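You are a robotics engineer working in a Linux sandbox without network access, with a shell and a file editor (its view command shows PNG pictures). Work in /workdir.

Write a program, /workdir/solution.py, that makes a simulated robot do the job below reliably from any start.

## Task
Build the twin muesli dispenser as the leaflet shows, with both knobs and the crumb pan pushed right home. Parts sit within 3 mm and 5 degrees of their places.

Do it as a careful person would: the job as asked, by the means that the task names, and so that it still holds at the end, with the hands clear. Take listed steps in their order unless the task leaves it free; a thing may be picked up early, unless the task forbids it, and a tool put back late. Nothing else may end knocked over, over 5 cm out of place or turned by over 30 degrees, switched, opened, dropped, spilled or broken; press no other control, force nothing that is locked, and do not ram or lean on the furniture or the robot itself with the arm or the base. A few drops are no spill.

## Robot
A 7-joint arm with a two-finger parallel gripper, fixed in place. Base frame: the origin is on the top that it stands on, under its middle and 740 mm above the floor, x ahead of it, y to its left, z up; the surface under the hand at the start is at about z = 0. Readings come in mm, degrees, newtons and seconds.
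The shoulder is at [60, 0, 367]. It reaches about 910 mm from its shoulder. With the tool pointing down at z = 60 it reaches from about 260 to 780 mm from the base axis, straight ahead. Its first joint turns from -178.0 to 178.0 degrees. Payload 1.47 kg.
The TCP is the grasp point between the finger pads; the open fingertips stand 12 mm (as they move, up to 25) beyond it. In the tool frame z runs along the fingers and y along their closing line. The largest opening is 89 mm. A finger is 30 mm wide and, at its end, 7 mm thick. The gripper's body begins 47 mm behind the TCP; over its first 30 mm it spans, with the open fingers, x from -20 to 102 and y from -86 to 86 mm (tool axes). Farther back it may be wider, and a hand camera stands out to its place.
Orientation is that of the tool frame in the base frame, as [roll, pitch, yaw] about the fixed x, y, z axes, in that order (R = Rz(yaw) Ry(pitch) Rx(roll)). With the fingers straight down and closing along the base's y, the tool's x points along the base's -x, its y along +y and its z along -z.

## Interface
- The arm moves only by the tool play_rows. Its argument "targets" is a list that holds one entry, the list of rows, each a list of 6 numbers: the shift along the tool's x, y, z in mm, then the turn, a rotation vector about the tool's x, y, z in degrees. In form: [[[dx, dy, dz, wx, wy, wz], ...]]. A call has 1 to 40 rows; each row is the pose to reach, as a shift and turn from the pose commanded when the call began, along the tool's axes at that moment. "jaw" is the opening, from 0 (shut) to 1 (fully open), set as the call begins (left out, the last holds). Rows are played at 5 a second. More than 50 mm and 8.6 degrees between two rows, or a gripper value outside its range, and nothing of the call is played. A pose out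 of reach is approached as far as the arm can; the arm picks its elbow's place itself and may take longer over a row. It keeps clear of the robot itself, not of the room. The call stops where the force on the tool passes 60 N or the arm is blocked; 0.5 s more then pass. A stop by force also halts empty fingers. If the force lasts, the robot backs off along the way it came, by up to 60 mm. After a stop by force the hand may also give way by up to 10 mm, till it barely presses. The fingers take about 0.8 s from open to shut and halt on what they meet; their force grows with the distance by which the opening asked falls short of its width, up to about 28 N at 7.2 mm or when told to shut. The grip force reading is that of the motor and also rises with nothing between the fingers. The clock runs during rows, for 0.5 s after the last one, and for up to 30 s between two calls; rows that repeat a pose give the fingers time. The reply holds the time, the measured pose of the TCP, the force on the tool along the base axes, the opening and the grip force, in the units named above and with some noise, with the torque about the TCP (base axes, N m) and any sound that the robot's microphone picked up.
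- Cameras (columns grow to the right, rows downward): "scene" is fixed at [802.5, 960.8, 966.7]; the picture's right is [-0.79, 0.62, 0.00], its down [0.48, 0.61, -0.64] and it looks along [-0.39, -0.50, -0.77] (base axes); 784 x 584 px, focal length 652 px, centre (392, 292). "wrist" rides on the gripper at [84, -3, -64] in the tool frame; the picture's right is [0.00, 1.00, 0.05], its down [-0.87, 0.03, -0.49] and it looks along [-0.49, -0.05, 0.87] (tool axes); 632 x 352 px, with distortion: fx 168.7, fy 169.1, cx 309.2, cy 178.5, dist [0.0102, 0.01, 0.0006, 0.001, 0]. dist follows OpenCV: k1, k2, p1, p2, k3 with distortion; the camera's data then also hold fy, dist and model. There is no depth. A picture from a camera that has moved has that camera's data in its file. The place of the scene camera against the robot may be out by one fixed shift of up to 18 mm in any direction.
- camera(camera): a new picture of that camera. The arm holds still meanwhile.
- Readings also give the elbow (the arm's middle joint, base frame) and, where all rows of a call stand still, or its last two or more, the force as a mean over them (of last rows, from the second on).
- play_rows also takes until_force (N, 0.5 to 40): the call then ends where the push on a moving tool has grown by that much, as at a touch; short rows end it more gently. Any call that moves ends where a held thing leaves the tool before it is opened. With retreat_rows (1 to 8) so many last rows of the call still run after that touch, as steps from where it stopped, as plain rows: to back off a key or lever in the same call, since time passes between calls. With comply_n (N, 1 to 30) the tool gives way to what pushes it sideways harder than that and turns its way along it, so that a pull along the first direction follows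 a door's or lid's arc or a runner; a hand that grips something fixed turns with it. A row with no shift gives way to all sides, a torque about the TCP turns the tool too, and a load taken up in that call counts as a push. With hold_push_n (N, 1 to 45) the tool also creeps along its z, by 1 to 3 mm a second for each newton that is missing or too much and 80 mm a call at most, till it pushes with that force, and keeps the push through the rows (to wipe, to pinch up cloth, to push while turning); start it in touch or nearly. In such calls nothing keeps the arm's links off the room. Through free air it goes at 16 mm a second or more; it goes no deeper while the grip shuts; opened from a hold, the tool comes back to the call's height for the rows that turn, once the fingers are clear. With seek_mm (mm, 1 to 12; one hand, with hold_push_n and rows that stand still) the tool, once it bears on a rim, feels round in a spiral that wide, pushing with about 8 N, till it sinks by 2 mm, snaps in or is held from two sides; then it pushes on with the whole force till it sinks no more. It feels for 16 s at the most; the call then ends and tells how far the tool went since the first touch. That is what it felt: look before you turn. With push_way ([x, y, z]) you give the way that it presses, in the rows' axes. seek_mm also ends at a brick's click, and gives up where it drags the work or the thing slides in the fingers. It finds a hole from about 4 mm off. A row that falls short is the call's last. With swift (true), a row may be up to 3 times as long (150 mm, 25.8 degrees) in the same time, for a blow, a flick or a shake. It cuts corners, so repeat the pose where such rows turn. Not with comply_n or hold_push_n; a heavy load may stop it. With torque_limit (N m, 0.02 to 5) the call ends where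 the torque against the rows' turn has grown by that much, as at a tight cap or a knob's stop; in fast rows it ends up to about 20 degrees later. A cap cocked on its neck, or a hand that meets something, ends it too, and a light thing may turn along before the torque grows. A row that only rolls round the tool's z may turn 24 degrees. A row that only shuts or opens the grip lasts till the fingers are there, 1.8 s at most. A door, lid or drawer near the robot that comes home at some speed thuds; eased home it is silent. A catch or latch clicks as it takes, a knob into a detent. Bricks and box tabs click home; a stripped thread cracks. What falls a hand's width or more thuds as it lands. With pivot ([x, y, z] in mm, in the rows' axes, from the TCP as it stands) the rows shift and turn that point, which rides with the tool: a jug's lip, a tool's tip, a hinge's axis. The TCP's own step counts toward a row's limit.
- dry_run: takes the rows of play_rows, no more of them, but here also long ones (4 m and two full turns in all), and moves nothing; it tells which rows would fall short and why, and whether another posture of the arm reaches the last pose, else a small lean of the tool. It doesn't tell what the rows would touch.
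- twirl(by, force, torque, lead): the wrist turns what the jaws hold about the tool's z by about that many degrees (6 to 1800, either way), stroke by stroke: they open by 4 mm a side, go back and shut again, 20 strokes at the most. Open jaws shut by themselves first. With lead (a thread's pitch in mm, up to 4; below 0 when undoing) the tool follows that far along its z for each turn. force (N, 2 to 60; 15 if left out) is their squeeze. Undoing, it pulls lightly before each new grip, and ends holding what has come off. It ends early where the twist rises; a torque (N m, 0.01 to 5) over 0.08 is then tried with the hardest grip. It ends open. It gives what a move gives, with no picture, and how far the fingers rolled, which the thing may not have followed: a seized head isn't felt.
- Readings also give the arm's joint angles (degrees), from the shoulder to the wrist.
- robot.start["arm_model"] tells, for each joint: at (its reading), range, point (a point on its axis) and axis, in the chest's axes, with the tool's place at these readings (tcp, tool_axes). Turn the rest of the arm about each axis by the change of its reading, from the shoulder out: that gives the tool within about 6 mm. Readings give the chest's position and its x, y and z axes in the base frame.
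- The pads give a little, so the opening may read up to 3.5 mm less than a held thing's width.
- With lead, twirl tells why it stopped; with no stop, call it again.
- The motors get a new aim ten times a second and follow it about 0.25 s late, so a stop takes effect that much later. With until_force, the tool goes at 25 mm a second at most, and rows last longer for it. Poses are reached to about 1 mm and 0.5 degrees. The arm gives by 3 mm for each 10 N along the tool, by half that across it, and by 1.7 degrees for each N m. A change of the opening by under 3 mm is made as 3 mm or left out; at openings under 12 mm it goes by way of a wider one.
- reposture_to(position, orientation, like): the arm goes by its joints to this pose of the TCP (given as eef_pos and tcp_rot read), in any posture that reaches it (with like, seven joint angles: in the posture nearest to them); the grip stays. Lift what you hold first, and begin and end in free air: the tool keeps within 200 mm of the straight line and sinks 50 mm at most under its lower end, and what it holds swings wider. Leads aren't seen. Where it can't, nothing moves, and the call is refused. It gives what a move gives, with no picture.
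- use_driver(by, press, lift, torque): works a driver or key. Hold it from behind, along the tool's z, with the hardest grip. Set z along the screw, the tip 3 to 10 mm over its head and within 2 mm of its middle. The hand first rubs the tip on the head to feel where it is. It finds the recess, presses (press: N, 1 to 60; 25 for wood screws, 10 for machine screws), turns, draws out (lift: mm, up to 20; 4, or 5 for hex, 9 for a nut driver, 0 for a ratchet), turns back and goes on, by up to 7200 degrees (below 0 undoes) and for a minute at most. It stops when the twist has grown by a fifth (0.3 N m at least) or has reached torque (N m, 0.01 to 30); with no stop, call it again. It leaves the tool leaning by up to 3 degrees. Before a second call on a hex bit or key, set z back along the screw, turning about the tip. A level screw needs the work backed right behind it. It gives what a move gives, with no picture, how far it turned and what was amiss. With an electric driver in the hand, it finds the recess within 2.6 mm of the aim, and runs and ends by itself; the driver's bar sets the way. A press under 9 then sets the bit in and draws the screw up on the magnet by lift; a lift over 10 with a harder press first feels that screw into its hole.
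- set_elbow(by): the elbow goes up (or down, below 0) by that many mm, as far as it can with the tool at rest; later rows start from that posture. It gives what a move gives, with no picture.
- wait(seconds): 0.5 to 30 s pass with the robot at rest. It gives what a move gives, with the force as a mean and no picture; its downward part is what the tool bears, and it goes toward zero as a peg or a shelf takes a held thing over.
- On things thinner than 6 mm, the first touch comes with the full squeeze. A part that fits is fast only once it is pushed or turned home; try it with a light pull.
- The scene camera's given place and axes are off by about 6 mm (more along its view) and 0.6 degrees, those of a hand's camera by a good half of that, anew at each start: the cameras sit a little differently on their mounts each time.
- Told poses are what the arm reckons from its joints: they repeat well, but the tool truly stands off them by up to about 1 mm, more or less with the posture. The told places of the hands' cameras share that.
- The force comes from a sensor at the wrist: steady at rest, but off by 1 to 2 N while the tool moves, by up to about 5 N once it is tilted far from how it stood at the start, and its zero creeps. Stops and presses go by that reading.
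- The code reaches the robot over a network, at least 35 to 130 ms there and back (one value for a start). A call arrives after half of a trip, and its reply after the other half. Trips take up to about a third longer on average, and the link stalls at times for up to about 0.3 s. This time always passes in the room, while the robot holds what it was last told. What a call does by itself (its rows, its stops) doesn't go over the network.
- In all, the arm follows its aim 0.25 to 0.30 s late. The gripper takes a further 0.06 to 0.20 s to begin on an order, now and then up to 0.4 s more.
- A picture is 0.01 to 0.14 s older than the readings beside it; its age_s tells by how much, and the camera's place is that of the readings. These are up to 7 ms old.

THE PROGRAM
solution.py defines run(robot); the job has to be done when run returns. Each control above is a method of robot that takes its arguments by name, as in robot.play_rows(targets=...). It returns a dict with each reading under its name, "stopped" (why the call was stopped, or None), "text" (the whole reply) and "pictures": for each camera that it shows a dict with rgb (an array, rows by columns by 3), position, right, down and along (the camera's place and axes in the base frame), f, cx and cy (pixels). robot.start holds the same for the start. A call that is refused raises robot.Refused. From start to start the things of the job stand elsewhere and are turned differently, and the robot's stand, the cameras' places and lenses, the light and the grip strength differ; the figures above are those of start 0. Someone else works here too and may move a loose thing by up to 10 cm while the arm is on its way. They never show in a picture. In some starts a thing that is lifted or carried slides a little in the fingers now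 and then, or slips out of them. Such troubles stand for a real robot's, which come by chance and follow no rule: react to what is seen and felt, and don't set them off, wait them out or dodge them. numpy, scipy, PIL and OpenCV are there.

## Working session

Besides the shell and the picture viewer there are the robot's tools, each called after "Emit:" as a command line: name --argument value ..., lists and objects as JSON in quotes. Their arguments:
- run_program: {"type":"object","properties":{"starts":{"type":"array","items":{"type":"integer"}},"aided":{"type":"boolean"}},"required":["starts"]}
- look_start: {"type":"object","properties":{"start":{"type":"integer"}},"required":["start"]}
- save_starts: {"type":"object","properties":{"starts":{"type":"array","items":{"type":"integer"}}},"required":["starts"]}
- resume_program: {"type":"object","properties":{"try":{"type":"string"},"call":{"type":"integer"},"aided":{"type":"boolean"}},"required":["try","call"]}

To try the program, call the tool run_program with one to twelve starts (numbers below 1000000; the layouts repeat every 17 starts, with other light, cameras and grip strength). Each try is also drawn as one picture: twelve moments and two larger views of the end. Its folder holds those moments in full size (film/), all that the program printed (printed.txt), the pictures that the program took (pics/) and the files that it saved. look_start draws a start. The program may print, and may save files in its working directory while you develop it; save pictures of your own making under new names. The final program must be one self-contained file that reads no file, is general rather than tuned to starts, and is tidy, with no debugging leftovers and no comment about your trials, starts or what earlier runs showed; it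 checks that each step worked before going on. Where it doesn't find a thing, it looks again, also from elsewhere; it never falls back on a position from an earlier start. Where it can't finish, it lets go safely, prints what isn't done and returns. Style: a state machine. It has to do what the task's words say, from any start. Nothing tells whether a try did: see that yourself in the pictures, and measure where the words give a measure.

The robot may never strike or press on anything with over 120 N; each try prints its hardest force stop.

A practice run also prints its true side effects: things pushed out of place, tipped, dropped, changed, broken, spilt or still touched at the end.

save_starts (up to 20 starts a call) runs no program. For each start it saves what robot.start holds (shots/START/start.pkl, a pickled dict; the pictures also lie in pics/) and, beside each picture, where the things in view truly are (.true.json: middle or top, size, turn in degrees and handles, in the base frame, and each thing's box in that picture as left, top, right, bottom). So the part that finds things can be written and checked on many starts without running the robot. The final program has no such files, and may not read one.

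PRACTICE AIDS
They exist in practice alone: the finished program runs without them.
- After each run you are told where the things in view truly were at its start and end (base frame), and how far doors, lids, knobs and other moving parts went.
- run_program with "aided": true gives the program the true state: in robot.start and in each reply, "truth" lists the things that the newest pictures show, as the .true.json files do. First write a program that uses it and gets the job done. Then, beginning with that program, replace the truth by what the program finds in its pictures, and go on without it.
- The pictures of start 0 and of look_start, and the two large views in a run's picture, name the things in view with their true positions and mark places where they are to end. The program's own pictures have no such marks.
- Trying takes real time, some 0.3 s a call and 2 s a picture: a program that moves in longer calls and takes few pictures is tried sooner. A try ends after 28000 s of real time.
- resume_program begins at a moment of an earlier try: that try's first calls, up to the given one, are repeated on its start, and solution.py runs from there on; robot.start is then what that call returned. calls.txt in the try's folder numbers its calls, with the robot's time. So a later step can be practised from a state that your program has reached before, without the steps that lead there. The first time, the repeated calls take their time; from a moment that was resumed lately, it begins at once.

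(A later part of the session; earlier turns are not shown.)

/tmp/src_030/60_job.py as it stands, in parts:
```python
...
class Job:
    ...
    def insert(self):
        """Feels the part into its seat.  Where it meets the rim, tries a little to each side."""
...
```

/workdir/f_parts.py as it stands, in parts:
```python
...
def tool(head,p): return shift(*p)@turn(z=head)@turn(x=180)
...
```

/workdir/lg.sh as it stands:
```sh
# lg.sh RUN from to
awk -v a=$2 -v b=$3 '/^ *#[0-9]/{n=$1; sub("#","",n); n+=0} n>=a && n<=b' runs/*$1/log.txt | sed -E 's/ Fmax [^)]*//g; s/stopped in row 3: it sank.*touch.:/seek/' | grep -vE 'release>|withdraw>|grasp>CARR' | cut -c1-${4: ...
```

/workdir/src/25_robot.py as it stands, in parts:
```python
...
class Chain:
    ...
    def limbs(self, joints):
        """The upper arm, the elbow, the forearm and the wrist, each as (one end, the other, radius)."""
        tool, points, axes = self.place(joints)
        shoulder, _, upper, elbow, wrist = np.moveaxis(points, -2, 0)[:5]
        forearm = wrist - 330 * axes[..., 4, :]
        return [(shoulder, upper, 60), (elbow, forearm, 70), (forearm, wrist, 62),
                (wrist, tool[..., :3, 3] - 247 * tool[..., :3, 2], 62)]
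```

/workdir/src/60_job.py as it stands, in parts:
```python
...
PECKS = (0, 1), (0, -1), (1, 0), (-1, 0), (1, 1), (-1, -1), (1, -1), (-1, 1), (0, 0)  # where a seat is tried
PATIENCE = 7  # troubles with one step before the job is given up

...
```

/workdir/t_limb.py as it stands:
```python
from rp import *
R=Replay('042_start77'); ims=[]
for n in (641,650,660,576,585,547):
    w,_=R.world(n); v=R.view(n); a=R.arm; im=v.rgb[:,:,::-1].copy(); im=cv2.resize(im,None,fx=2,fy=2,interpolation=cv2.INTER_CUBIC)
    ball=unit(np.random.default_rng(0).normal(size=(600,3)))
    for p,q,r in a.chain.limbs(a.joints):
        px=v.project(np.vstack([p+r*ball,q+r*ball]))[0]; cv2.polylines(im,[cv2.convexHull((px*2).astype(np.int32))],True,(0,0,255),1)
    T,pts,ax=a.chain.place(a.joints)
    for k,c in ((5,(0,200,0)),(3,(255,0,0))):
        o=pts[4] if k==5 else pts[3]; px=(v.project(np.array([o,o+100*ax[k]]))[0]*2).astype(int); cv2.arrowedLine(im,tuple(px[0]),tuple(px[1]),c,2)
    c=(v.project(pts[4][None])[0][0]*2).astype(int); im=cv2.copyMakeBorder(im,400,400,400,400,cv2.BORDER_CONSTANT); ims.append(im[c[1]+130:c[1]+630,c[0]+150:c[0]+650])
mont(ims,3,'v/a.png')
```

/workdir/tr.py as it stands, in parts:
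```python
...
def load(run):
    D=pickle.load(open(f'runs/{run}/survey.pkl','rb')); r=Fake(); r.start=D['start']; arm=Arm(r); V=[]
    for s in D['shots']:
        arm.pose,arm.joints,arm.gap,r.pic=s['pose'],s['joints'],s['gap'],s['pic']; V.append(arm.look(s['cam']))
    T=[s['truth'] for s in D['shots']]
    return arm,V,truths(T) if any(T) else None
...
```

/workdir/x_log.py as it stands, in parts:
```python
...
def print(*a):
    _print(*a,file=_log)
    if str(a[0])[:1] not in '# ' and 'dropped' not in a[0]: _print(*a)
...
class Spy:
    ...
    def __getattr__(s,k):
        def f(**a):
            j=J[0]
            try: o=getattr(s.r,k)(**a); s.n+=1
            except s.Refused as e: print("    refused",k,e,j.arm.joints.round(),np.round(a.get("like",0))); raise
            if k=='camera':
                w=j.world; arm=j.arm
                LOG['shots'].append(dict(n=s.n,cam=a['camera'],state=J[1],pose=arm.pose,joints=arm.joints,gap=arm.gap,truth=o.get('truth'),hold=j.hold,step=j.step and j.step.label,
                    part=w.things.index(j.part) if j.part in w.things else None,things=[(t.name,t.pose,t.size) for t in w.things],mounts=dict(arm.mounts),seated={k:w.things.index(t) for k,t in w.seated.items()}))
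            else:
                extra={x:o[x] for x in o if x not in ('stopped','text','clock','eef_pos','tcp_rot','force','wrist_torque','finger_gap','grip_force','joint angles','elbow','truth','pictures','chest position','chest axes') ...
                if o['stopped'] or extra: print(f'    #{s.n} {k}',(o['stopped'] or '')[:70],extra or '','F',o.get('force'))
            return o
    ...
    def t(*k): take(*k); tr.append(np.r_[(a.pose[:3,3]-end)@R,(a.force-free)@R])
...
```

View /workdir/v/a.png

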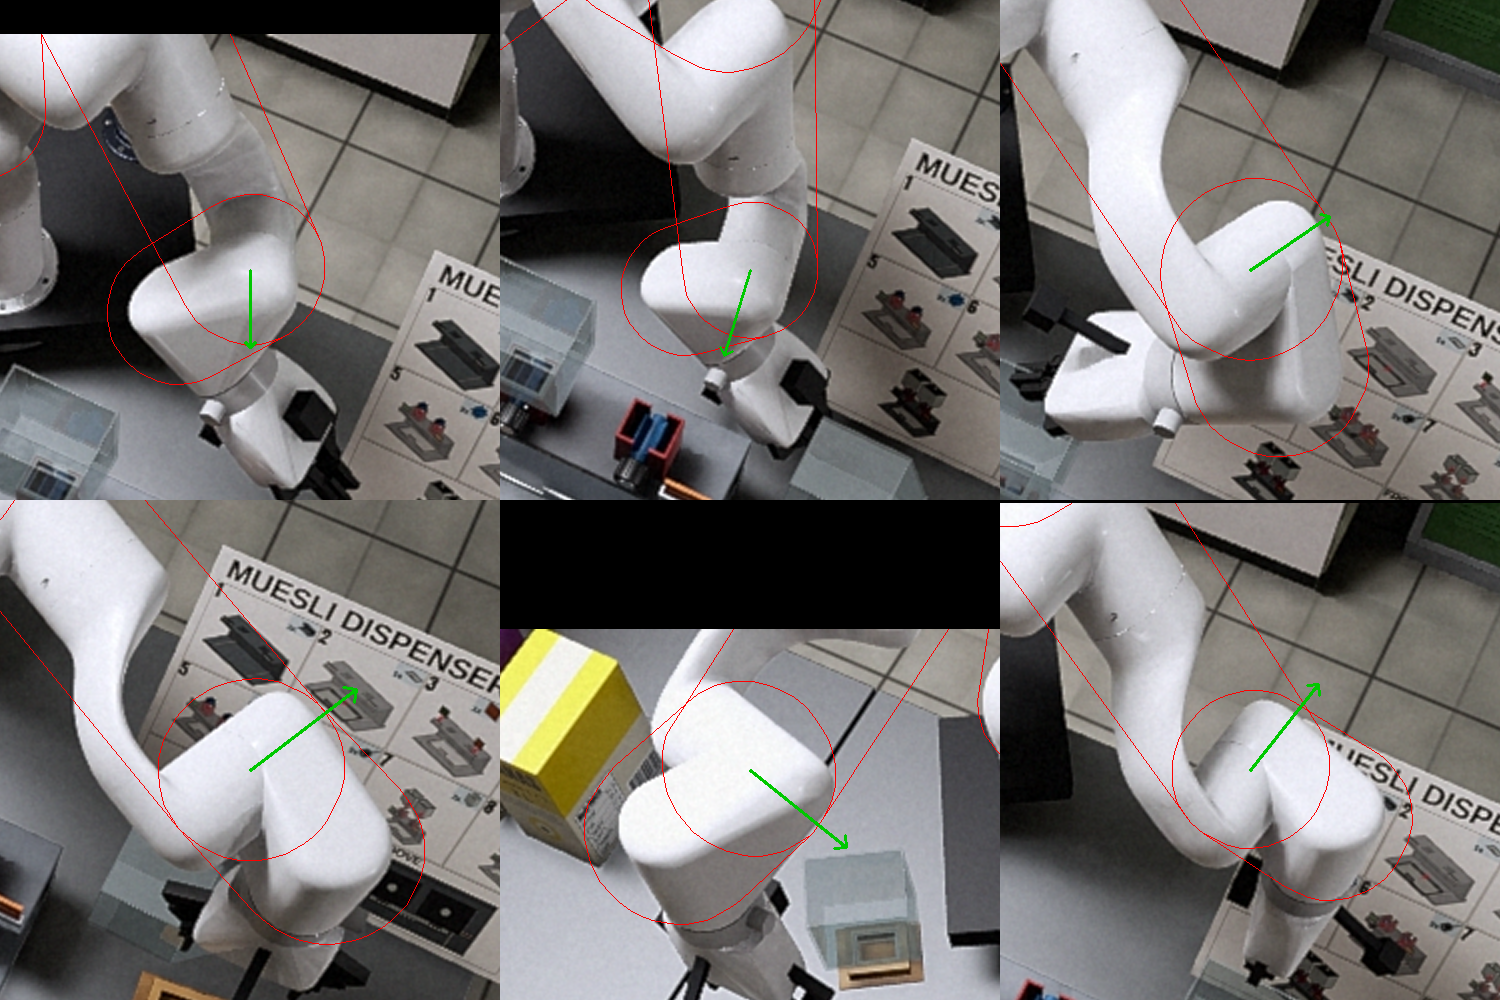

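```bash
cd /workdir && cat > /tmp/e.py <<'EOF'
import sys; sys.path.insert(0,'/workdir'); from ed import *
sub(ROBOT,'''        """The upper arm, the elbow, the forearm and the wrist, each as (one end, the other, radius)."""
''','''        """The upper arm, the elbow, the forearm, its bulge and the wrist, each as (one end, the other, radius)."""
''')
sub(ROBOT,'''        forearm = wrist - 330 * axes[..., 4, :]
        return [(shoulder, upper, 60), (elbow, forearm, 70), (forearm, wrist, 62),
                (wrist, tool[..., :3, 3] - 247 * tool[..., :3, 2], 62)]
''','''        forearm, bulge = wrist - 330 * axes[..., 4, :], wrist - 45 * axes[..., 5, :]
        return [(shoulder, upper, 60), (elbow, forearm, 70), (forearm, wrist, 65),
                (bulge - 100 * axes[..., 4, :], bulge, 50), (wrist, tool[..., :3, 3] - 247 * tool[..., :3, 2], 65)]
''')
sub('x_log.py',"""and 'played' not in x}""","""and 'played' not in x and 'so far' not in x}""")
sub('x_log.py',"""extra or '','F',o.get('force'))""","""extra or '','F',o.get('force'),o['joint angles'] if 'block' in (o['stopped'] or '') else '')""")
EOF
python3 /tmp/e.py; export OMP_NUM_THREADS=1 OPENBLAS_NUM_THREADS=1; sed -i 's/for n in (641,650,660,576,585,547)/for n in (660,576,547)/' t_limb.py; python3 t_limb.py; grep -l "blocked" runs/*/log.txt; sh lg.sh 042_start75 100 1000 190 | grep -v "steady>\|revisit>" | head -90
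```

```text
runs/042_start77/log.txt
#103 lower>RELE  creep(0)
#130 push>CHEC  stand[-0.2,0.3,-0.2|54] creep(1)
#132 check>CHOO  stand[0.3,-0.2,0|67] seated[-0.6,-1.3,1.1,1.5,-0.2,0|55]
#132 choose>APPR == muesli tag cost 7 w4 lean 0,0 
#144 approach>GRAS  mues[-1.2,0,-0.3|52] mues[0,-0.1,0.3|65] mues[0.5,0.1,-0.1|66]
    #146 play_rows stopped in row 6: the held thing left the tool; the commanded pose is   F [0.0, 0.1, 0.1]
#146 grasp>None gap 0.0 
GRASP: stopped in row 6: the held thing left the tool; the commanded pose is now the measured one
#148 recover>SEAR  
#182 search>CHOO wheel:2mm|47 wheel:2mm|48 granola tag:1mm|34 missing []  cpu24
#182 choose>APPR == park muesli tag cost 97 w48 lean 15,15  cpu56
#195 approach>GRAS  
#209 carry>LOWE  held[1.7,-0.6,5|49] stand[-0.1,-0.4,0.1|63] held[0,0,-0.3|49] stand[0,-0.1,0|53]
#223 lower>RELE  creep(2.5)
#229 check>RECO  mues[-0.4,-0.2,0|77]
#230 recover>CHOO  
#230 choose>APPR == muesli tag cost 109 w48 lean 45,45 
#239 approach>None  missing [] mues[-0.1,0.1,-0.2|73] mues[0,0,0|2]
APPROACH: the muesli tag is not where it was
#240 recover>CHOO  
#240 choose>APPR == muesli tag cost 109 w48 lean 30,60 
#246 approach>None  missing [] mues[0,0,0|20]
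APPROACH: the muesli tag is not where it was
#246 recover>CHOO  
#246 choose>APPR == muesli tag cost 110 w48 lean 30,60 
#258 approach>GRAS  mues[0,0,0.1|67] mues[0,0.1,0.2|62] mues[0,0,-0.1|56]
    #263 play_rows stopped in row 6: the held thing left the tool; the commanded pose is   F [-0.9, -0.2, 0.3]
#263 grasp>None gap 24.4 creep(-0.4)
GRASP: stopped in row 6: the held thing left the tool; the commanded pose is now the measured one
#265 recover>SEAR  
#296 search>CHOO wheel:2mm|47 wheel:2mm|29 hopper:2mm|47 granola tag:1mm|38 missing []  cpu19
#296 choose>APPR == muesli tag cost 110 w48 lean 30,60 
#305 approach>GRAS  mues[-0.3,0,0|65] mues[-0.2,0.1,-0.1|65] mues[-0.1,0.1,-0.3|55]
    #312 play_rows stopped in row 4: the held thing left the tool; the commanded pose is   F [-1.1, 0.1, 0.5]
#312 grasp>None gap 0.0 creep(-0.5)
GRASP: stopped in row 4: the held thing left the tool; the commanded pose is now the measured one
#314 recover>SEAR  
#345 search>CHOO wheel:2mm|49 wheel:2mm|39 hopper:2mm|48 granola tag:1mm|46 missing []  cpu18
#345 choose>APPR == muesli tag cost 112 w48 lean 45,45 
#358 approach>GRAS  mues[-0.1,0,0|70] mues[-0.4,0,0.1|67] mues[-0.1,-0.1,-0.1|67]
#370 carry>None  held[2.3,0.5,-13|57] stand[-0.4,0.1,0|73]
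CARRY: the stand or the part has shifted
#371 recover>CARR  
#377 carry>LOWE  held[-0.4,-0.6,0.4|54] stand[0.1,0.1,0|74] held[-0.1,-0.1,0.4|60] stand[-0.1,-0.2,0.1|72] stand[-0.3,0.4,0.1|72]
    #386 play_rows seek [-0.7, -0.1, -8.0]} F [0.0, -0.3, 0.0]
#395 lower>RELE  creep(11) SEEK(-0.5,0,-8.2) creep(2.9) centre(0,0)
#465 check>CHOO  stand[0.2,0.2,-0.3|72] seated[-0.6,1.2,-0.3,-0.3,-0.2,0.2|56]
#465 choose>APPR == granola tag cost 1 w4 lean 0,0 
#477 approach>GRAS  gran[-0.4,0.3,0.2|51] gran[0,0,0.4|60] gran[-0.1,-0.2,0.1|65]
#486 carry>LOWE  held[0,0.1,-0.2|53] stand[0,-0.5,0|67] held[0,0.2,0|53] stand[-0.1,0,0|67] stand[-0.3,-0.1,0|64]
#515 lower>RELE  creep(0) centre(0.8,-0.8,0.1)
#522 check>CHOO  stand[0,-0.4,-0.1|69] seated[0.9,0.4,0.1,-0.7,-0.2,-0.1|58]
#522 choose>APPR == right chute cost 2 w54 lean 0,0 
#534 approach>GRAS  chut[-0.5,-0.1,0.1|70] chut[-0.4,0,0|70] chut[-0.2,0.2,-0.1|69]
#543 carry>LOWE  held[0,-0.8,-0.3|49] stand[0.6,-0.2,0.1|72] held[0,-1.1,-0.2|54] stand[-0.1,0,0|73] stand[0,-0.1,0.1|76]
#562 lower>RELE  creep(-0.2)
#568 check>CHOO  stand[0.1,0,0|75] seated[1.3,-0.3,-0.2,0,-0.6,0.2|63]
#568 choose>APPR == left chute cost 31 w44 lean 15,15 
#583 approach>GRAS  chut[-0.1,-0.4,0.6|69] chut[0.2,0.4,-0.2|64] chut[-0.1,-0.1,-0.2|69]
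#594 carry>LOWE  held[-1.5,5.3,-0.5|63] stand[-0.1,0,0|68] held[0.1,-0.3,0.1|69] stand[0,0.1,0|68] stand[-0.1,-0.3,0|63]
#612 lower>RELE  creep(0.1)
#618 check>CHOO  stand[0.3,0.1,0|70] seated[0.8,-0.7,-0.4,-0.1,-0.1,-0.2|73]
#618 choose>APPR == right wheel cost 3 w54 lean 0,0 
#631 approach>GRAS  whee[0.1,-0.1,0.9|54] whee[0,-0.1,0.7|57] whee[-0.4,0.4,-0.1|64]
#640 carry>LOWE  held[0,0.7,1.2|62] stand[0.1,0.5,-0.1|69] held[0,0,0.9|58] stand[-0.1,0,0|67] stand[-0.1,0,0|60]
#662 lower>RELE  creep(0.3)
#668 check>CHOO  stand[0.1,0,0|71] seated[0.9,-2.1,2.2,0.1,1.9,-0.2|50]
#668 choose>APPR == left wheel cost 32 w54 lean 15,15 
#681 approach>GRAS  whee[-0.1,-0.2,0.8|53] whee[-0.3,-0.1,0.3|60] whee[-0.1,0.1,0.2|62]
#692 carry>LOWE  held[0.1,-0.2,-0.3|60] stand[0,-0.3,0.1|70] held[0,0.1,1.2|60] stand[-0.1,0,0|69] stand[-0.2,-0.2,0|66]
#713 lower>RELE  creep(1.7)
#719 check>CHOO  stand[0.2,0.2,0|69] seated[0.5,0.1,0.4,-0.1,-0.2,0|52]
#719 choose>APPR == right knob cost 35 w30 lean 0,0  cpu9
#732 approach>GRAS  knob[0.2,-0.2,-0.3|62] knob[-0.1,0.5,-0.5|64] knob[0,-0.1,-0.4|54]
#741 carry>THRE  held[0,-0.9,-0.7|49] stand[0.2,0.6,-0.1|68] held[0,-0.8,-0.3|56] stand[0.1,0.4,-0.1|69] stand[-0.2,0.1,0|69]
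#780 thread>RELE  creep(16) creep(5.8) creep(5.6) creep(3.6) creep(4.7) creep(2.8) held[0,-0.6,-0.2|41] stand[2.1,1.3,0.7|36]
the right knob does not sit right
#791 check>PUSH  stand[-0.6,9.7,1.9|70] seated[-1.1,-11,-0.7,1.2,0.1,-1|60] seated[-1.2,-11,-0.4,1.6,0.1,-1.2|61]
#823 push>CHEC  stand[0,0,0|71] creep(4.3) stand[-0.2,1,0.1|69] creep(3) stand[0.1,-0.1,-0.1|71] creep(None)
#825 check>CHOO  stand[-0.5,4,0.9|72] seated[-0.4,0.3,0,-0.1,0,0.7|44]
#825 choose>APPR == left knob cost 43 w30 lean 0,0 
#837 approach>GRAS  knob[0,-0.1,-0.2|59] knob[-0.1,0.1,-0.2|67] knob[-0.1,0.2,-0.1|55]
#846 carry>THRE  held[0,-1.1,-0.5|44] stand[0.6,-0.2,-0.2|66] held[0,-1.2,-0.3|57] stand[0.1,0.1,0|69] stand[-0.2,0.1,0.1|68]
#916 thread>RELE  creep(14) creep(5.5) creep(3.9) creep(3.8) creep(5.6) creep(5.6) creep(5.3) held[-2.9,1.3,-0.2|43] stand[0,19,-4|70] creep(9.8) creep(5.3) creep(5.1) creep(2) creep(3.4) he
the left knob does not sit right
#927 check>PUSH  stand[0,1,-0.2|68] seated[-0.3,-6.3,-1.2,1.7,0,-0.2|46] seated[-0.6,-6.6,-0.6,1.6,15,0.4|51]
#946 push>CHEC  stand[0,0,0|69] creep(-1)
#948 check>CHOO  stand[0,0.6,-0.2|70] seated[0.3,-0.4,0.4,-0.2,-0.1,-0.4|43]
#948 choose>REVI  
#961 check>CHOO  stand[-0.3,-0.1,0|69] seated[0.7,0.5,0.2,-0.8,-0.3,-0.4|55]
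```

View /workdir/v/a.png

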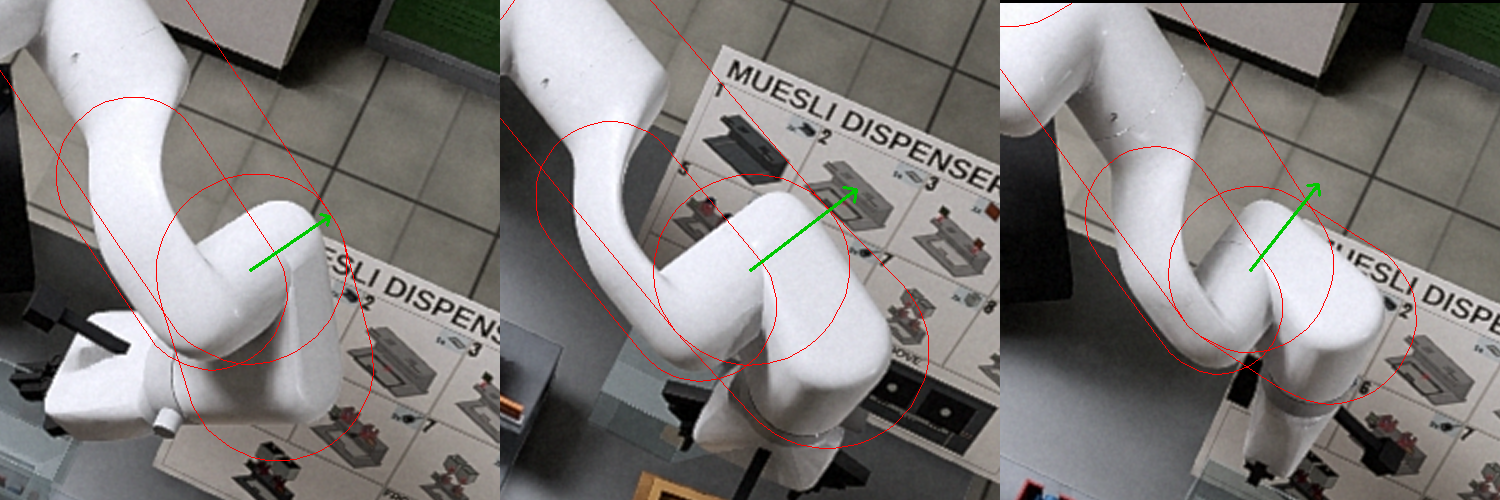

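```bash
cd /workdir && sed -i 's/^PATIENCE = 7 /PATIENCE = 10 /' src/60_job.py && cat t_plan.py both.sh && export OMP_NUM_THREADS=1 OPENBLAS_NUM_THREADS=1; (timeout 570 python3 t_plan.py 0 1 2 3 4 5 6 7 8 > a.txt 2>&1 & timeout 570 python3 t_plan.py 9 10 11 12 13 14 15 16 > b.txt 2>&1; wait); cut -c1-330 a.txt b.txt
```

```text
from tr import *
for i in map(int,sys.argv[1:]):
    arm,T,st=world_of(i); w=World(arm.mounts); w.stand,w.things=st,T; w.footprints=[t.world(t.body.corners) for t in T]; q=arm.joints; t0=time.time(); print(i,end=': ')
    S=Strategy(arm,w)
    for n in range(20):
        steps=[s for s in STEPS if s.label not in w.seated]
        if not steps: break
        r,step=S.next_move(steps)
        if r:
            p=r.part
            P=S.planner(p); r=P.lowered(r); a=S.planner().route(q,r.pick.empty[1],P.riders(r.pick.opening,None,None))
            b=S.planner(p).route(r.pick.loaded[1],r.put.loaded[1],P.riders(r.grip.width,p,r.hold)); q=r.put.empty[1]
            if r.cost>30 or not a or not b or not step: print(('' if step else 'PARK ')+f"{p.name[:4]} {r.cost:.0f}(w{r.grip.width/p.size:.0f} L{lean(r.pick.contact):.0f},{lean(r.put.contact):.0f};{r.pick.cost:.0f},{r.put.cost:.0f} j5 {r.pick.empty[1][4]:.0f})",f"[{len(a) if a else 'X'}{len(b) if b else 'X'}]",end=' ')
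        else: step=steps[0]; p=w.loose(step.part)[0]; print(step.part,'NONE',end=' ')
        if step: p.pose=w.seat(step); w.seated[step.label]=p
        else: p.pose=r.goal
    print('t',round(time.time()-t0),flush=True)
export OMP_NUM_THREADS=1 OPENBLAS_NUM_THREADS=1
s=$1; shift
python3 $s 0 "$@" > /tmp/f0.txt 2>&1 & python3 $s 1 "$@" > /tmp/f1.txt 2>&1; wait; cat /tmp/f0.txt /tmp/f1.txt
0: PARK lid 27(w22 L30,30;1,3 j5 -5) [13] chut 38(w56 L30,30;20,3 j5 -25) [33] whee 42(w56 L15,15;7,16 j5 25) [22] hopp 48(w3 L30,30;26,3 j5 65) [12] t 60
1: PARK lid 56(w22 L45,45;11,4 j5 46) [13] knob 46(w32 L15,15;11,22 j5 19) [11] t 66
2: chut 39(w3 L15,15;13,3 j5 -21) [12] knob 32(w32 L0,0;9,23 j5 -0) [11] t 39
3: chut 41(w56 L30,30;21,5 j5 -24) [23] PARK whee 34(w45 L15,15;1,1 j5 -5) [21] knob 37(w32 L0,0;14,22 j5 0) [11] t 53
4: PARK lid 26(w22 L30,30;0,3 j5 -1) [12] PARK whee 87(w56 L21,15;34,2 j5 24) [12] knob 32(w32 L0,0;7,25 j5 0) [11] PARK knob 39(w32 L15,15;25,3 j5 11) [12] hopp 58(w3 L60,30;7,2 j5 -7) [22] t 89
5: chut 36(w46 L15,15;20,9 j5 37) [23] whee 32(w56 L15,15;3,26 j5 -13) [11] knob 37(w32 L15,15;4,13 j5 3) [11] t 49
6: chut 52(w3 L15,15;25,3 j5 163) [22] t 52
7: chut 30(w46 L15,15;17,6 j5 -36) [13] whee 30(w56 L15,15;9,17 j5 28) [22] knob 33(w32 L0,0;7,25 j5 0) [11] knob 41(w32 L0,0;18,23 j5 0) [11] t 33
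8: Traceback (most recent call last):
  File "/workdir/t_plan.py", line 11, in <module>
    P=S.planner(p); r=P.lowered(r); a=S.planner().route(q,r.pick.empty[1],P.riders(r.pick.opening,None,None))
                      ~~~~~~~~~^^^
  File "/workdir/src/50_plan.py", line 262, in lowered
    for height in np.arange(max(visit.contact[2, 3] + visit.legs[:, 2].sum() for visit in visits) + 12,
                            ~~~^^^^^^^^^^^^^^^^^^^^^^^^^^^^^^^^^^^^^^^^^^^^^^^^^^^^^^^^^^^^^^^^^^
  File "/workdir/src/50_plan.py", line 262, in <genexpr>
    for height in np.arange(max(visit.contact[2, 3] + visit.legs[:, 2].sum() for visit in visits) + 12,
                                                      ~~~~~~~~~~^^^^^^
TypeError: list indices must be integers or slices, not tuple
9: whee 54(w56 L15,15;28,15 j5 -157) [22] knob 34(w32 L0,0;12,22 j5 -0) [21] knob 41(w32 L0,0;11,22 j5 -0) [11] lid 54(w22 L45,45;7,6 j5 18) [12] t 38
10: chut 41(w46 L15,15;15,12 j5 5) [33] whee 64(w56 L15,15;4,41 j5 19) [21] knob 33(w32 L15,15;11,11 j5 23) [11] knob 44(w32 L0,0;19,17 j5 -0) [11] t 72
11: chut 52(w3 L15,15;25,3 j5 165) [12] whee 44(w56 L0,0;29,15 j5 -0) [11] knob 33(w32 L0,0;12,21 j5 -0) [11] knob 39(w32 L0,0;14,24 j5 -0) [11] t 36
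12: chut 57(w3 L15,15;30,3 j5 -163) [12] knob 36(w32 L0,0;4,24 j5 0) [11] lid 33(w22 L15,15;27,2 j5 -48) [22] t 106
13: Traceback (most recent call last):
  File "/workdir/t_plan.py", line 11, in <module>
    P=S.planner(p); r=P.lowered(r); a=S.planner().route(q,r.pick.empty[1],P.riders(r.pick.opening,None,None))
                      ~~~~~~~~~^^^
  File "/workdir/src/50_plan.py", line 262, in lowered
    for height in np.arange(max(visit.contact[2, 3] + visit.legs[:, 2].sum() for visit in visits) + 12,
                            ~~~^^^^^^^^^^^^^^^^^^^^^^^^^^^^^^^^^^^^^^^^^^^^^^^^^^^^^^^^^^^^^^^^^^
  File "/workdir/src/50_plan.py", line 262, in <genexpr>
    for height in np.arange(max(visit.contact[2, 3] + visit.legs[:, 2].sum() for visit in visits) + 12,
                                                      ~~~~~~~~~~^^^^^^
TypeError: list indices must be integers or slices, not tuple
```

```bash
cd /workdir && sed -i "s/r=P.lowered(r);/r=r if r.track else P.lowered(r);/; s/('' if step else 'PARK ')/('' if step else 'SLIDE ' if r.track else 'PARK ')/" t_plan.py && export OMP_NUM_THREADS=1 OPENBLAS_NUM_THREADS=1; (timeout 570 python3 t_plan.py 8 14 15 > a.txt 2>&1 & timeout 570 python3 t_plan.py 13 16 > b.txt 2>&1; wait); cut -c1-430 a.txt b.txt; grep -n "^PATIENCE" src/60_job.py; python3 build.py x_log.py
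```

```text
8: SLIDE hopp 8(w60 L30,30;0,0 j5 2) [12] PARK lid 51(w22 L45,45;5,4 j5 -64) [13] PARK whee 37(w45 L15,15;10,4 j5 -31) [33] hopp 59(w3 L45,45;5,2 j5 21) [22] t 90
14: whee 40(w56 L15,15;4,16 j5 10) [12] PARK whee 110(w45 L45,45;48,9 j5 -63) [21] knob 55(w31 L0,0;8,18 j5 -0) [11] t 66
15: whee 32(w56 L15,15;6,14 j5 17) [22] knob 37(w31 L0,0;12,26 j5 0) [11] t 41
13: SLIDE hopp 0(w60 L0,0;0,0 j5 0) [11] chut 49(w3 L15,15;23,3 j5 38) [23] whee 44(w56 L15,15;7,17 j5 41) [22] hopp 52(w3 L45,45;1,7 j5 7) [12] t 56
16: PARK lid 28(w22 L30,30;3,2 j5 -12) [11] chut 40(w56 L30,30;14,3 j5 -16) [12] whee 33(w56 L0,0;28,5 j5 0) [11] whee 81(w56 L15,15;59,18 j5 169) [22] hopp 34(w3 L30,30;10,3 j5 54) [22] t 37
13:PATIENCE = 10  # troubles with one step before the job is given up
2536 lines
```

Emit:
run_program --starts '[115,79,80,82]' --aided true

```text
start 115: the program ran to its end; ended at 1345 s after 935 calls; force stops 0; side effects: none; picture: runs/043_start115/film.png
truly, at the start (base frame, mm): crumb pan middle [526.0, -134.0, 12.0], turned -122.0 degrees; muesli tag middle [402.0, -320.0, 23.0], turned -142.0 degrees; chute middle [189.0, -126.0, 42.0], turned 75.0 degrees; paddle wheel middle [268.0, -186.0, 14.0], turned 46.0 degrees; portion knob middle [350.0, -361.0, 16.0], turned 45.0 degrees; hopper middle [19.0, -405.0, 50.0], turned 146.0 degrees; hopper lid middle [256.0, -415.0, 10.0], turned 61.0 degrees; granola tag middle [673.0, 33.0, 23.0], turned -156.0 degrees; chute middle [463.0, 230.0, 42.0], turned -168.0 degrees; paddle wheel middle [579.0, 144.0, 14.0], turned 15.0 degrees; portion knob middle [612.0, 3.0, 16.0], turned 31.0 degrees; hopper middle [645.0, 414.0, 71.0], turned 110.0 degrees; hopper lid middle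 [699.0, 260.0, 10.0], turned 143.0 degrees; dispenser stand middle [384.0, 2.0, 64.0], turned 50.0 degrees; leaflet middle [398.0, 466.0, 132.0], turned 49.0 degrees
truly, at the end (base frame, mm): crumb pan middle [374.0, 10.0, 22.0], turned 48.0 degrees; muesli tag middle [307.0, -109.0, 147.0], turned -132.0 degrees; chute middle [322.0, -39.0, 147.0], turned -132.0 degrees; paddle wheel middle [414.0, 66.0, 154.0], turned -131.0 degrees; portion knob middle [427.0, 55.0, 154.0], turned 49.0 degrees; hopper middle [415.0, 66.0, 259.0], turned -132.0 degrees; hopper lid middle [321.0, -39.0, 346.0], turned 49.0 degrees; granola tag middle [484.0, 89.0, 147.0], turned -132.0 degrees; chute middle [416.0, 66.0, 147.0], turned -131.0 degrees; paddle wheel middle [321.0, -38.0, 154.0], turned 49.0 degrees; portion knob middle [334.0, -50.0, 154.0], turned 49.0 degrees; hopper middle [321.0, -39.0, 259.0], turned 49.0 degrees; hopper lid middle [415.0, 65.0, 346.0], turned 48.0 degrees
GRASP: stopped in row 9: the held thing left the tool; the commanded pose is now the measured one
The dispenser is built.
END right lid[-2,-0.3,1.9;0,0] mem 762

start 79: the program ran to its end; ended at 1073 s after 782 calls; force stops 0; side effects: none; picture: runs/043_start79/film.png
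truly, at the start (base frame, mm): crumb pan middle [460.0, 192.0, 13.0], turned 83.0 degrees; muesli tag middle [528.0, 1.0, 23.0], turned -86.0 degrees; chute middle [203.0, -23.0, 41.0], turned 79.0 degrees; paddle wheel middle [304.0, -45.0, 15.0], turned 103.0 degrees; portion knob middle [499.0, -70.0, 17.0], turned 98.0 degrees; hopper middle [279.0, -206.0, 77.0], turned -66.0 degrees; hopper lid middle [484.0, -196.0, 11.0], turned -94.0 degrees; granola tag middle [439.0, 434.0, 23.0], turned -69.0 degrees; chute middle [221.0, 670.0, 41.0], turned 128.0 degrees; paddle wheel middle [318.0, 443.0, 15.0], turned 57.0 degrees; portion knob middle [456.0, 348.0, 17.0], turned 161.0 degrees; hopper middle [148.0, 525.0, 69.0], turned 38.0 degrees; hopper lid middle [394.0, 637.0, 11.0], turned 69.0 degrees; dispenser stand middle [273.0, 192.0, 63.0], turned 89.0 degrees; hopper holder middle [284.0, 545.0, 6.0], turned 114.0 degrees; leaflet middle [-43.0, 545.0, 131.0], turned 95.0 degrees
truly, at the end (base frame, mm): crumb pan middle [268.0, 192.0, 23.0], turned 89.0 degrees; muesli tag middle [294.0, 66.0, 141.0], turned 89.0 degrees; chute middle [262.0, 125.0, 141.0], turned 89.0 degrees; paddle wheel middle [264.0, 260.0, 148.0], turned -91.0 degrees; portion knob middle [280.0, 260.0, 148.0], turned 89.0 degrees; hopper middle [265.0, 260.0, 247.0], turned 88.0 degrees; hopper lid middle [263.0, 125.0, 330.0], turned -91.0 degrees; granola tag middle [299.0, 317.0, 141.0], turned -91.0 degrees; chute middle [265.0, 260.0, 141.0], turned 89.0 degrees; paddle wheel middle [261.0, 126.0, 148.0], turned 89.0 degrees; portion knob middle [277.0, 126.0, 148.0], turned 89.0 degrees; hopper middle [262.0, 126.0, 247.0], turned 89.0 degrees; hopper lid middle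 [265.0, 259.0, 330.0], turned 88.0 degrees; dispenser stand middle [273.0, 192.0, 63.0], turned 89.0 degrees
The dispenser is built.
END mem 667

start 80: the program ran to its end; ended at 1532 s after 1116 calls; force stops 0; side effects: none; picture: runs/043_start80/film.png
truly, at the start (base frame, mm): crumb pan middle [442.0, 301.0, 14.0], turned 98.0 degrees; muesli tag middle [438.0, -143.0, 24.0], turned -150.0 degrees; chute middle [196.0, 51.0, 42.0], turned 90.0 degrees; paddle wheel middle [393.0, 81.0, 17.0], turned 90.0 degrees; portion knob middle [510.0, 94.0, 18.0], turned 115.0 degrees; hopper middle [224.0, -66.0, 77.0], turned -88.0 degrees; hopper lid middle [400.0, 483.0, 13.0], turned -97.0 degrees; granola tag middle [486.0, 145.0, 24.0], turned -67.0 degrees; chute middle [160.0, 517.0, 42.0], turned 152.0 degrees; paddle wheel middle [284.0, 512.0, 17.0], turned 95.0 degrees; portion knob middle [369.0, -132.0, 18.0], turned 19.0 degrees; hopper middle [172.0, 639.0, 68.0], turned 89.0 degrees; hopper lid middle [369.0, 636.0, 13.0], turned 82.0 degrees; dispenser stand middle [265.0, 304.0, 63.0], turned 96.0 degrees; leaflet middle [-52.0, 642.0, 132.0], turned 102.0 degrees
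truly, at the end (base frame, mm): crumb pan middle [259.0, 302.0, 24.0], turned 96.0 degrees; muesli tag middle [300.0, 184.0, 138.0], turned -84.0 degrees; chute middle [247.0, 366.0, 139.0], turned -84.0 degrees; paddle wheel middle [261.0, 237.0, 145.0], turned 96.0 degrees; portion knob middle [261.0, 367.0, 145.0], turned 96.0 degrees; hopper middle [262.0, 237.0, 241.0], turned -84.0 degrees; hopper lid middle [262.0, 237.0, 321.0], turned 96.0 degrees; granola tag middle [274.0, 427.0, 138.0], turned 96.0 degrees; chute middle [262.0, 237.0, 139.0], turned -84.0 degrees; paddle wheel middle [246.0, 365.0, 145.0], turned 96.0 degrees; portion knob middle [277.0, 238.0, 145.0], turned 96.0 degrees; hopper middle [247.0, 366.0, 241.0], turned 97.0 degrees; hopper lid middle [247.0, 366.0, 321.0], turned 97.0 degrees; dispenser stand middle [264.0, 303.0, 63.0], turned 96.0 degrees
THREAD: the knob does not go in
The dispenser is built.
END mem 671

start 82: the program ran to its end; ended at 1228 s after 877 calls; force stops 0; side effects: none; picture: runs/043_start82/film.png
truly, at the start (base frame, mm): crumb pan middle [479.0, 16.0, 16.0], turned 89.0 degrees; muesli tag middle [360.0, -341.0, 27.0], turned 84.0 degrees; chute middle [226.0, -139.0, 46.0], turned 40.0 degrees; paddle wheel middle [307.0, -125.0, 18.0], turned 87.0 degrees; portion knob middle [424.0, -224.0, 20.0], turned 80.0 degrees; hopper middle [219.0, -316.0, 75.0], turned -131.0 degrees; hopper lid middle [529.0, 257.0, 14.0], turned 58.0 degrees; granola tag middle [484.0, -155.0, 27.0], turned -114.0 degrees; chute middle [287.0, 391.0, 46.0], turned -52.0 degrees; paddle wheel middle [362.0, 331.0, 18.0], turned 74.0 degrees; portion knob middle [389.0, -278.0, 20.0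], turned -96.0 degrees; hopper middle [427.0, 463.0, 84.0], turned -93.0 degrees; hopper lid middle [617.0, 520.0, 14.0], turned 170.0 degrees; parts rest middle [444.0, -173.0, 9.0], turned 77.0 degrees; dispenser stand middle [306.0, 94.0, 68.0], turned 76.0 degrees; parts rest middle [383.0, -317.0, 9.0], turned -96.0 degrees
truly, at the end (base frame, mm): crumb pan middle [301.0, 95.0, 26.0], turned 76.0 degrees; muesli tag middle [298.0, -41.0, 150.0], turned -104.0 degrees; chute middle [279.0, 29.0, 151.0], turned 76.0 degrees; paddle wheel middle [311.0, 165.0, 158.0], turned -104.0 degrees; portion knob middle [293.0, 26.0, 158.0], turned 76.0 degrees; hopper middle [278.0, 29.0, 262.0], turned -103.0 degrees; hopper lid middle [312.0, 165.0, 349.0], turned 76.0 degrees; granola tag middle [362.0, 217.0, 150.0], turned -104.0 degrees; chute middle [313.0, 165.0, 151.0], turned 76.0 degrees; paddle wheel middle [277.0, 30.0, 158.0], turned -104.0 degrees; portion knob middle [327.0, 161.0, 158.0], turned 76.0 degrees; hopper middle [312.0, 164.0, 262.0], turned -104.0 degrees; hopper lid middle [278.0, 30.0, 349.0], turned 77.0 degrees
The dispenser is built.
END left lid[1.7,1.5,1;1,0] mem 760
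```

```bash
cd /workdir; grep -n "knob\|thread\|wheel cost" runs/043_start80/log.txt | sed -E 's/ Fmax [0-9.,]+//g' | cut -c1-1100
```

```text
49:#409 choose>APPR == left wheel cost 4 w53 lean 0,0 
57:#457 choose>APPR == right wheel cost 25 w53 lean 15,15 
65:#504 choose>APPR == right knob cost 25 w30 lean 0,0  cpu7
66:#517 approach>GRAS  knob[-0.1,0.6,-0.4|59] knob[-0.1,0.3,-0.2|70] knob[0,-0.1,0|47]
69:#558 thread>RELE  creep(15) creep(None) creep(2.1) held[0,-0.1,0.2|31] stand[0,-0.1,0.1|74]
74:#579 choose>APPR == left knob cost 40 w30 lean 0,0 
75:#591 approach>GRAS  knob[0,-0.2,0.4|61] knob[0.1,-0.4,-0.7|60] knob[0.1,-0.1,0.3|41]
78:#799 thread>None  creep(46) held[-0.1,0.7,0.7|40] stand[-0.3,0.1,0|73] creep(46) held[0,0.4,0.9|50] stand[0.2,0,0|72] creep(46) creep(2.8) held[0,0.3,0.3|47] stand[-0.2,0.1,0|73] creep(41) held[-0.1,0.6,1|46] stand[0,0.2,-0.1|73] creep(42) held[0,0.4,-0.2|48] stand[0,-0.2,0.1|72] creep(41) creep(6.8) held[-0.1,0.7,0.8|50] stand[0,0.5,-0.1|73] creep(42) creep(6.6) held[0,0.2,0.5|45] stand[-0.1,0.1,-0.1|73] creep(42) held[0,-0.3,0.5|47] stand[0.4,0.2,0|74] creep(41) held[0.1,-0.1,0.2|51] stand[-0.1,0.2,0|74] creep(42) creep(6.8) held[0,-0.1,0.8|47] stand[-0.1,0,0|74] cpu18
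79:THREAD: the knob does not go in
85:#829 check>RECO  knob[-1.4,0.3,0|67]
87:#830 choose>APPR == left knob cost 43 w30 lean 15,15 
88:#841 approach>GRAS  knob[0.1,0.1,0|63] knob[0,0,0|58] knob[0.1,-0.1,0.2|52]
91:#906 thread>RELE  creep(41) held[-0.2,-0.8,-0.1|40] stand[-0.2,0.1,0|72] creep(39) creep(None) creep(24) creep(None) creep(0.4) held[-1.5,0.2,-0.6|26] stand[0,-0.1,0.1|72] cpu6
```

```bash
cd /workdir && sed -n '49,56p;74,77p;80,90p' runs/043_start80/log.txt | cut -c1-220; python3 - <<'EOF'
import pickle,numpy as np
np.set_printoptions(precision=1,suppress=True,linewidth=220)
L=pickle.load(open('/workdir/runs/043_start80/log.pkl','rb'))
for n,l,tr in L['creeps']:
    if l=='left knob' and len(tr): print(n,tr[-1])
for s in L['shots']:
    if 595<s['n']<910 and s['cam']=='scene' and s['state'] in('thread','carry'):
        T=s['truth']; k=[t for t in T if 'knob' in t['name'] and t['centre'][1]<300]; w=[t for t in T if 'wheel' in t['name'] and t['centre'][1]<300]
        print(s['n'],[(t['centre'],t['yaw'],t['tilt'],t['foot_top_z']) for t in k+w])
EOF
```

```text
#409 choose>APPR == left wheel cost 4 w53 lean 0,0 
#420 approach>GRAS  whee[0.3,-0.2,0.1|60] whee[-0.1,-0.3,-0.1|62] whee[-0.4,-0.1,0.5|72]
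#423 grasp>CARR gap 53.2 
#429 carry>LOWE  held[0,0,0.3|67] stand[-0.1,0,0.2|72] held[0,-0.2,0.4|68] stand[0,-0.3,0.1|73] stand[-0.1,-0.2,-0.1|60]
#451 lower>RELE  creep(0.5 Fmax 0.6,1,2.7)
#452 release>WITH  
#455 withdraw>CHEC  
#457 check>CHOO  stand[0.2,0.1,0.1|76] seated[1.3,-0.6,0.8,0,2.2,-0.4|57]
#579 choose>APPR == left knob cost 40 w30 lean 0,0 
#591 approach>GRAS  knob[0,-0.2,0.4|61] knob[0.1,-0.4,-0.7|60] knob[0.1,-0.1,0.3|41]
#594 grasp>CARR gap 30.4 
#601 carry>THRE  held[0.1,-4.5,-6.3|38] stand[0,-0.2,-0.1|73] held[-0.1,1.3,0.9|40] stand[-0.1,-0.1,0|73] stand[0.1,0,0|74]
#802 recover>CARR  
#808 carry>LOWE  held[0,0.5,1|48] stand[-0.2,-0.1,0|67] held[0,0.1,0.3|48] stand[0.2,0,0|67]
#823 lower>RELE  creep(6.1 Fmax 0.5,1.5,4.9)
#824 release>WITH  
#827 withdraw>CHEC  
#829 check>RECO  knob[-1.4,0.3,0|67]
#830 recover>CHOO  
#830 choose>APPR == left knob cost 43 w30 lean 15,15 
#841 approach>GRAS  knob[0.1,0.1,0|63] knob[0,0,0|58] knob[0.1,-0.1,0.2|52]
#844 grasp>CARR gap 30.4 
#851 carry>THRE  held[-0.3,-1.2,-0.8|42] stand[0.2,0.1,0|74] held[-0.2,-0.8,-1.1|44] stand[0.1,0.4,-0.2|70] stand[0.1,-0.2,0.1|71]
606 [  0.3 -46.1   2.4  -0.2  -2.7   0.7]
617 [  0.4 -45.9   4.6  -0.6  -2.6   0.4]
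626 [ -0.  -46.4  -0.    0.4  -2.    0.3]
634 [ 0.8 -2.8  1.2 -0.3 -4.4  0.8]
651 [  3.  -41.1   1.7  -0.   -3.1  -1.4]
673 [ -2.7 -41.5   1.6   0.2  -2.7   0.8]
695 [  2.5 -41.4   3.    0.1  -3.5  -1.7]
702 [ 0.  -6.8  1.3 -0.4 -6.2  0.4]
715 [ -0.3 -42.3   0.4   0.3  -2.5   0.5]
719 [ 0.8 -6.6  0.8  0.  -4.3 -0.7]
739 [  2.2 -42.    0.1  -0.6  -3.8   1. ]
762 [ -2.2 -41.4   4.9  -0.5  -3.1   0.6]
782 [  0.2 -41.5   1.4   0.1  -2.5   0.5]
786 [-0.1 -6.8  0.5  0.2 -4.7 -0.9]
861 [  0.  -41.2   1.6  -0.2  -2.3   0.8]
871 [ -0.3 -39.1   4.7  -0.2  -2.9  -0.3]
879 [ 0.5  1.2  0.3 -0.3 -0.1 -1. ]
884 [ -0.4 -24.    3.9  -0.3  -3.7  -0.7]
894 [ 0.2  0.3 -0.8  0.   0.4 -0.7]
903 [-0.1 -0.4  2.5 -0.7 -2.4 -0.4]
598 [([329.0, 243.0, 192.0], 97.0, 90, [177.0, 207.0]), ([263.0, 239.0, 145.0], 96.0, 90, [126.0, 164.0])]
601 [([330.0, 244.0, 140.0], 97.0, 84, [121.0, 159.0]), ([263.0, 239.0, 145.0], 96.0, 90, [126.0, 164.0])]
609 [([321.0, 244.0, 142.0], 96.0, 84, [124.0, 161.0]), ([260.0, 239.0, 146.0], 96.0, 88, [126.0, 166.0])]
620 [([321.0, 244.0, 145.0], 97.0, 83, [126.0, 164.0]), ([260.0, 239.0, 146.0], 96.0, 88, [125.0, 166.0])]
643 [([316.0, 244.0, 139.0], 96.0, 84, [121.0, 158.0]), ([258.0, 238.0, 147.0], 96.0, 84, [125.0, 169.0])]
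665 [([315.0, 246.0, 142.0], 96.0, 84, [123.0, 160.0]), ([258.0, 238.0, 147.0], 95.0, 84, [125.0, 169.0])]
687 [([316.0, 241.0, 141.0], 96.0, 84, [122.0, 160.0]), ([259.0, 236.0, 147.0], 96.0, 84, [125.0, 170.0])]
710 [([315.0, 247.0, 144.0], 96.0, 83, [125.0, 163.0]), ([258.0, 237.0, 148.0], 94.0, 83, [125.0, 170.0])]
732 [([315.0, 243.0, 140.0], 96.0, 84, [122.0, 159.0]), ([258.0, 237.0, 147.0], 93.0, 84, [122.0, 173.0])]
753 [([315.0, 245.0, 139.0], 96.0, 84, [120.0, 158.0]), ([258.0, 236.0, 147.0], 95.0, 84, [123.0, 171.0])]
776 [([315.0, 241.0, 145.0], 96.0, 84, [126.0, 164.0]), ([258.0, 237.0, 149.0], 91.0, 81, [117.0, 180.0])]
798 [([314.0, 245.0, 142.0], 96.0, 84, [123.0, 161.0]), ([257.0, 237.0, 147.0], 95.0, 84, [122.0, 173.0])]
805 [([368.0, -132.0, 188.0], 20.0, 84, [169.0, 207.0]), ([263.0, 238.0, 145.0], 96.0, 90, [120.0, 171.0])]
808 [([368.0, -131.0, 43.0], 20.0, 84, [25.0, 62.0]), ([263.0, 238.0, 145.0], 96.0, 90, [120.0, 171.0])]
848 [([328.0, 245.0, 192.0], 95.0, 90, [177.0, 208.0]), ([263.0, 238.0, 145.0], 96.0, 90, [120.0, 171.0])]
851 [([328.0, 245.0, 145.0], 95.0, 90, [129.0, 160.0]), ([263.0, 238.0, 145.0], 96.0, 90, [120.0, 171.0])]
864 [([314.0, 244.0, 147.0], 95.0, 90, [131.0, 162.0]), ([258.0, 238.0, 146.0], 95.0, 88, [118.0, 173.0])]
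906 [([274.0, 239.0, 147.0], 96.0, 89, [131.0, 163.0]), ([258.0, 238.0, 147.0], 96.0, 89, [126.0, 167.0])]
```

```bash
cd /workdir && cat t_slide.py; python3 - <<'EOF'
import pickle,glob,numpy as np
out=[]
for f in sorted(glob.glob('/workdir/runs/0[34]*/log.pkl')):
    if f.split('/')[-2]<'033': continue
    try: L=pickle.load(open(f,'rb'))
    except Exception: continue
    S=L['shots']
    for i,s in enumerate(S[:-1]):
        if s['state']=='carry' and S[i+1]['state']!='carry' and s['step'] and 'knob' in s['step']:
            k=[t for x in S[i-1:i+1] for t in x['truth'] or [] if 'knob' in t['name'] and np.linalg.norm(t['centre']-s['pose'][:3,3])<60]
            if k: out.append((f.split('/')[-2],s['n'],k[0]['tilt']))
print(len(out),[o for o in out if abs(o[2]-90)>2])
EOF
```

```text
from rp import *
def cases(pattern):
  for f in sorted(glob.glob(f'runs/{pattern}*/log.pkl')):
    R=Replay(os.path.dirname(f)); first=None
    for n,x in R.shots.items():
        if x['hold'] is None: first=None; continue
        if first is None: first=x['hold']
        if x['cam']!='scene' or x['part'] is None or x['state']!='carry': continue
        p=Thing(*x['things'][x['part']]); p.pose=x['pose']@inverse(first)
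        T=[t for t in (x['truth'] or [])+(R.shots[n-1]['truth'] or []) if NAMES.get(t['name'],t['name'])==p.name]
        if not T: continue
        t=min(T,key=lambda t:length(t['centre']-p.middle))
        if length(t['centre']-p.middle)<120: yield R,n,p,t,first
if __name__=='__main__':
  last=None
  for R,n,p,t,first in cases(sys.argv[1]):
    x=R.shots[n]; d=(t['centre']-p.middle)@x['pose'][:3,:3]
    if length(d)>3 and first is not last: last=first; print(R.run[5:],n,p.name,d.round(),'g',(-x['pose'][2,:3]).round(1),'tilt',t['tilt'])
50 [('039_start76', 668, 86), ('043_start115', 587, 86), ('043_start80', 601, 84)]
```

```bash
cd /workdir; cat t_whl.py; grep -n -A22 "^def refit" src/30_vision.py; grep -n -A28 "^def fit_edges" src/30_vision.py; grep -h "carry>" runs/039_start76/log.txt runs/043_start115/log.txt | grep THRE | cut -c1-150
```

```text
from rp import *
from collections import defaultdict
A=defaultdict(list)
for f in sorted(glob.glob(f'runs/{sys.argv[1]}*/log.pkl')):
    R=Replay(os.path.dirname(f)); D=defaultdict(dict)
    for n,x in R.shots.items():
        T=x['truth'] or []; st=[t for t in T if 'stand' in t['name']]
        if not st or not x['things'] or 'seated' not in x: continue
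        size=st[0]['size'][0]/320; S=true_thing(st[0],size); yaw=heading(x['things'][0][1])
        S=true_thing({**st[0],'yaw':np.clip(yaw,st[0]['yaw']-.5,st[0]['yaw']+.5)},size)
        ph='end' if 'left knob' in x['seated'] and 'right knob' in x['seated'] else 'pre' if 'wheel' in (x['step'] or '') or 'knob' in (x['step'] or '') and x['state'] in('approach','carry') and not any('knob' in k for k in x['seated']) else None
        for s in STEPS:
            if s.label not in x['seated'] or not ph: continue
            m=Thing(s.part,S.frame(s.seat),size).middle
            for t in T:
                if NAMES.get(t['name'],t['name'])==s.part and length(m-t['centre'])<7: D[ph,s.label][tuple(t['centre'])+tuple(st[0]['centre'])]=(t['centre']-m)@S.pose[:3,:3]
    for (ph,l),v in D.items(): A[ph,l.split()[1]].append(np.mean(list(v.values()),0))
for k,v in sorted(A.items()):
    v=np.array(v); print(k,len(v),'mean',v.mean(0),'sd',v.std(0),'top',np.sort(length(v))[-4:].round(1))
print(np.sort(np.array(A['end','wheel'])[:,1]).round(1))
177:def fit_edges(pairs, others, apply, spreads, reaches):
178-    """Draws the edges of (thing, view) pairs onto those in the pictures.
179-
180-    `apply(values)` sets the unknowns, `spreads` says how far each may be off,
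181-    and `reaches` lists the search width in pixels for each round.
182-    """
183-    steps = np.diag(np.array(spreads, float))[np.flatnonzero(spreads)]
184-    amounts = np.zeros(len(steps))
185-    for reach in reaches:
186-        apply(amounts @ steps)
187-        matches, errors, weights = [], [], []
188-        for thing, view in pairs:
189-            index, pixels, normals = view.edge_points(thing, others)
190-            if len(index):
191-                offsets, clear = view.nearest_edges(pixels, normals, reach)
192-                matches.append((thing, view, index, pixels, normals))
193-                errors.append(offsets)
194-                weights.append(clear**2)
195-        if not matches:
196-            break
197-        errors, weights, columns = np.concatenate(errors), np.concatenate(weights), []
198-        weights /= max(1, weights.sum() / 40 / len(matches))  # points on one edge err alike
199-        for step in steps:
200-            apply(amounts @ steps + step * 1e-3)
201-            columns.append(np.concatenate([
202-                np.sum((view.project(thing.world(thing.shape.outline.points[index]))[0] - pixels)
203-                       * normals, 1) for thing, view, index, pixels, normals in matches]) * 1e3)
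204-        slopes, change = np.column_stack(columns), np.zeros(len(steps))
205-        for _ in range(4):
#615 carry>THRE  held[0,-0.5,-0.5|51] stand[-0.2,0.2,0.1|68] held[0,-0.7,-0.6|57] stand[0,0.2,0|68] stand[0,-0.1,0|73]
#668 carry>THRE  held[0,0.3,0|48] stand[-0.2,0.6,0|70] held[0,0.4,0.1|45] stand[-0.1,0.1,0|69] stand[0,0,0|76]
#587 carry>THRE  held[0,0.1,0.6|41] stand[0.4,0.4,0|76] held[-2.9,4.5,3.5|42] stand[-0.1,0.3,0.1|76] stand[-0.1,0.4,-0.1|72]
#641 carry>THRE  held[0,-0.1,0.7|40] stand[0.4,0.3,-0.1|69] held[0,0,0.6|48] stand[0.1,0.1,0|71] stand[-0.1,0.1,-0.1|71]
```

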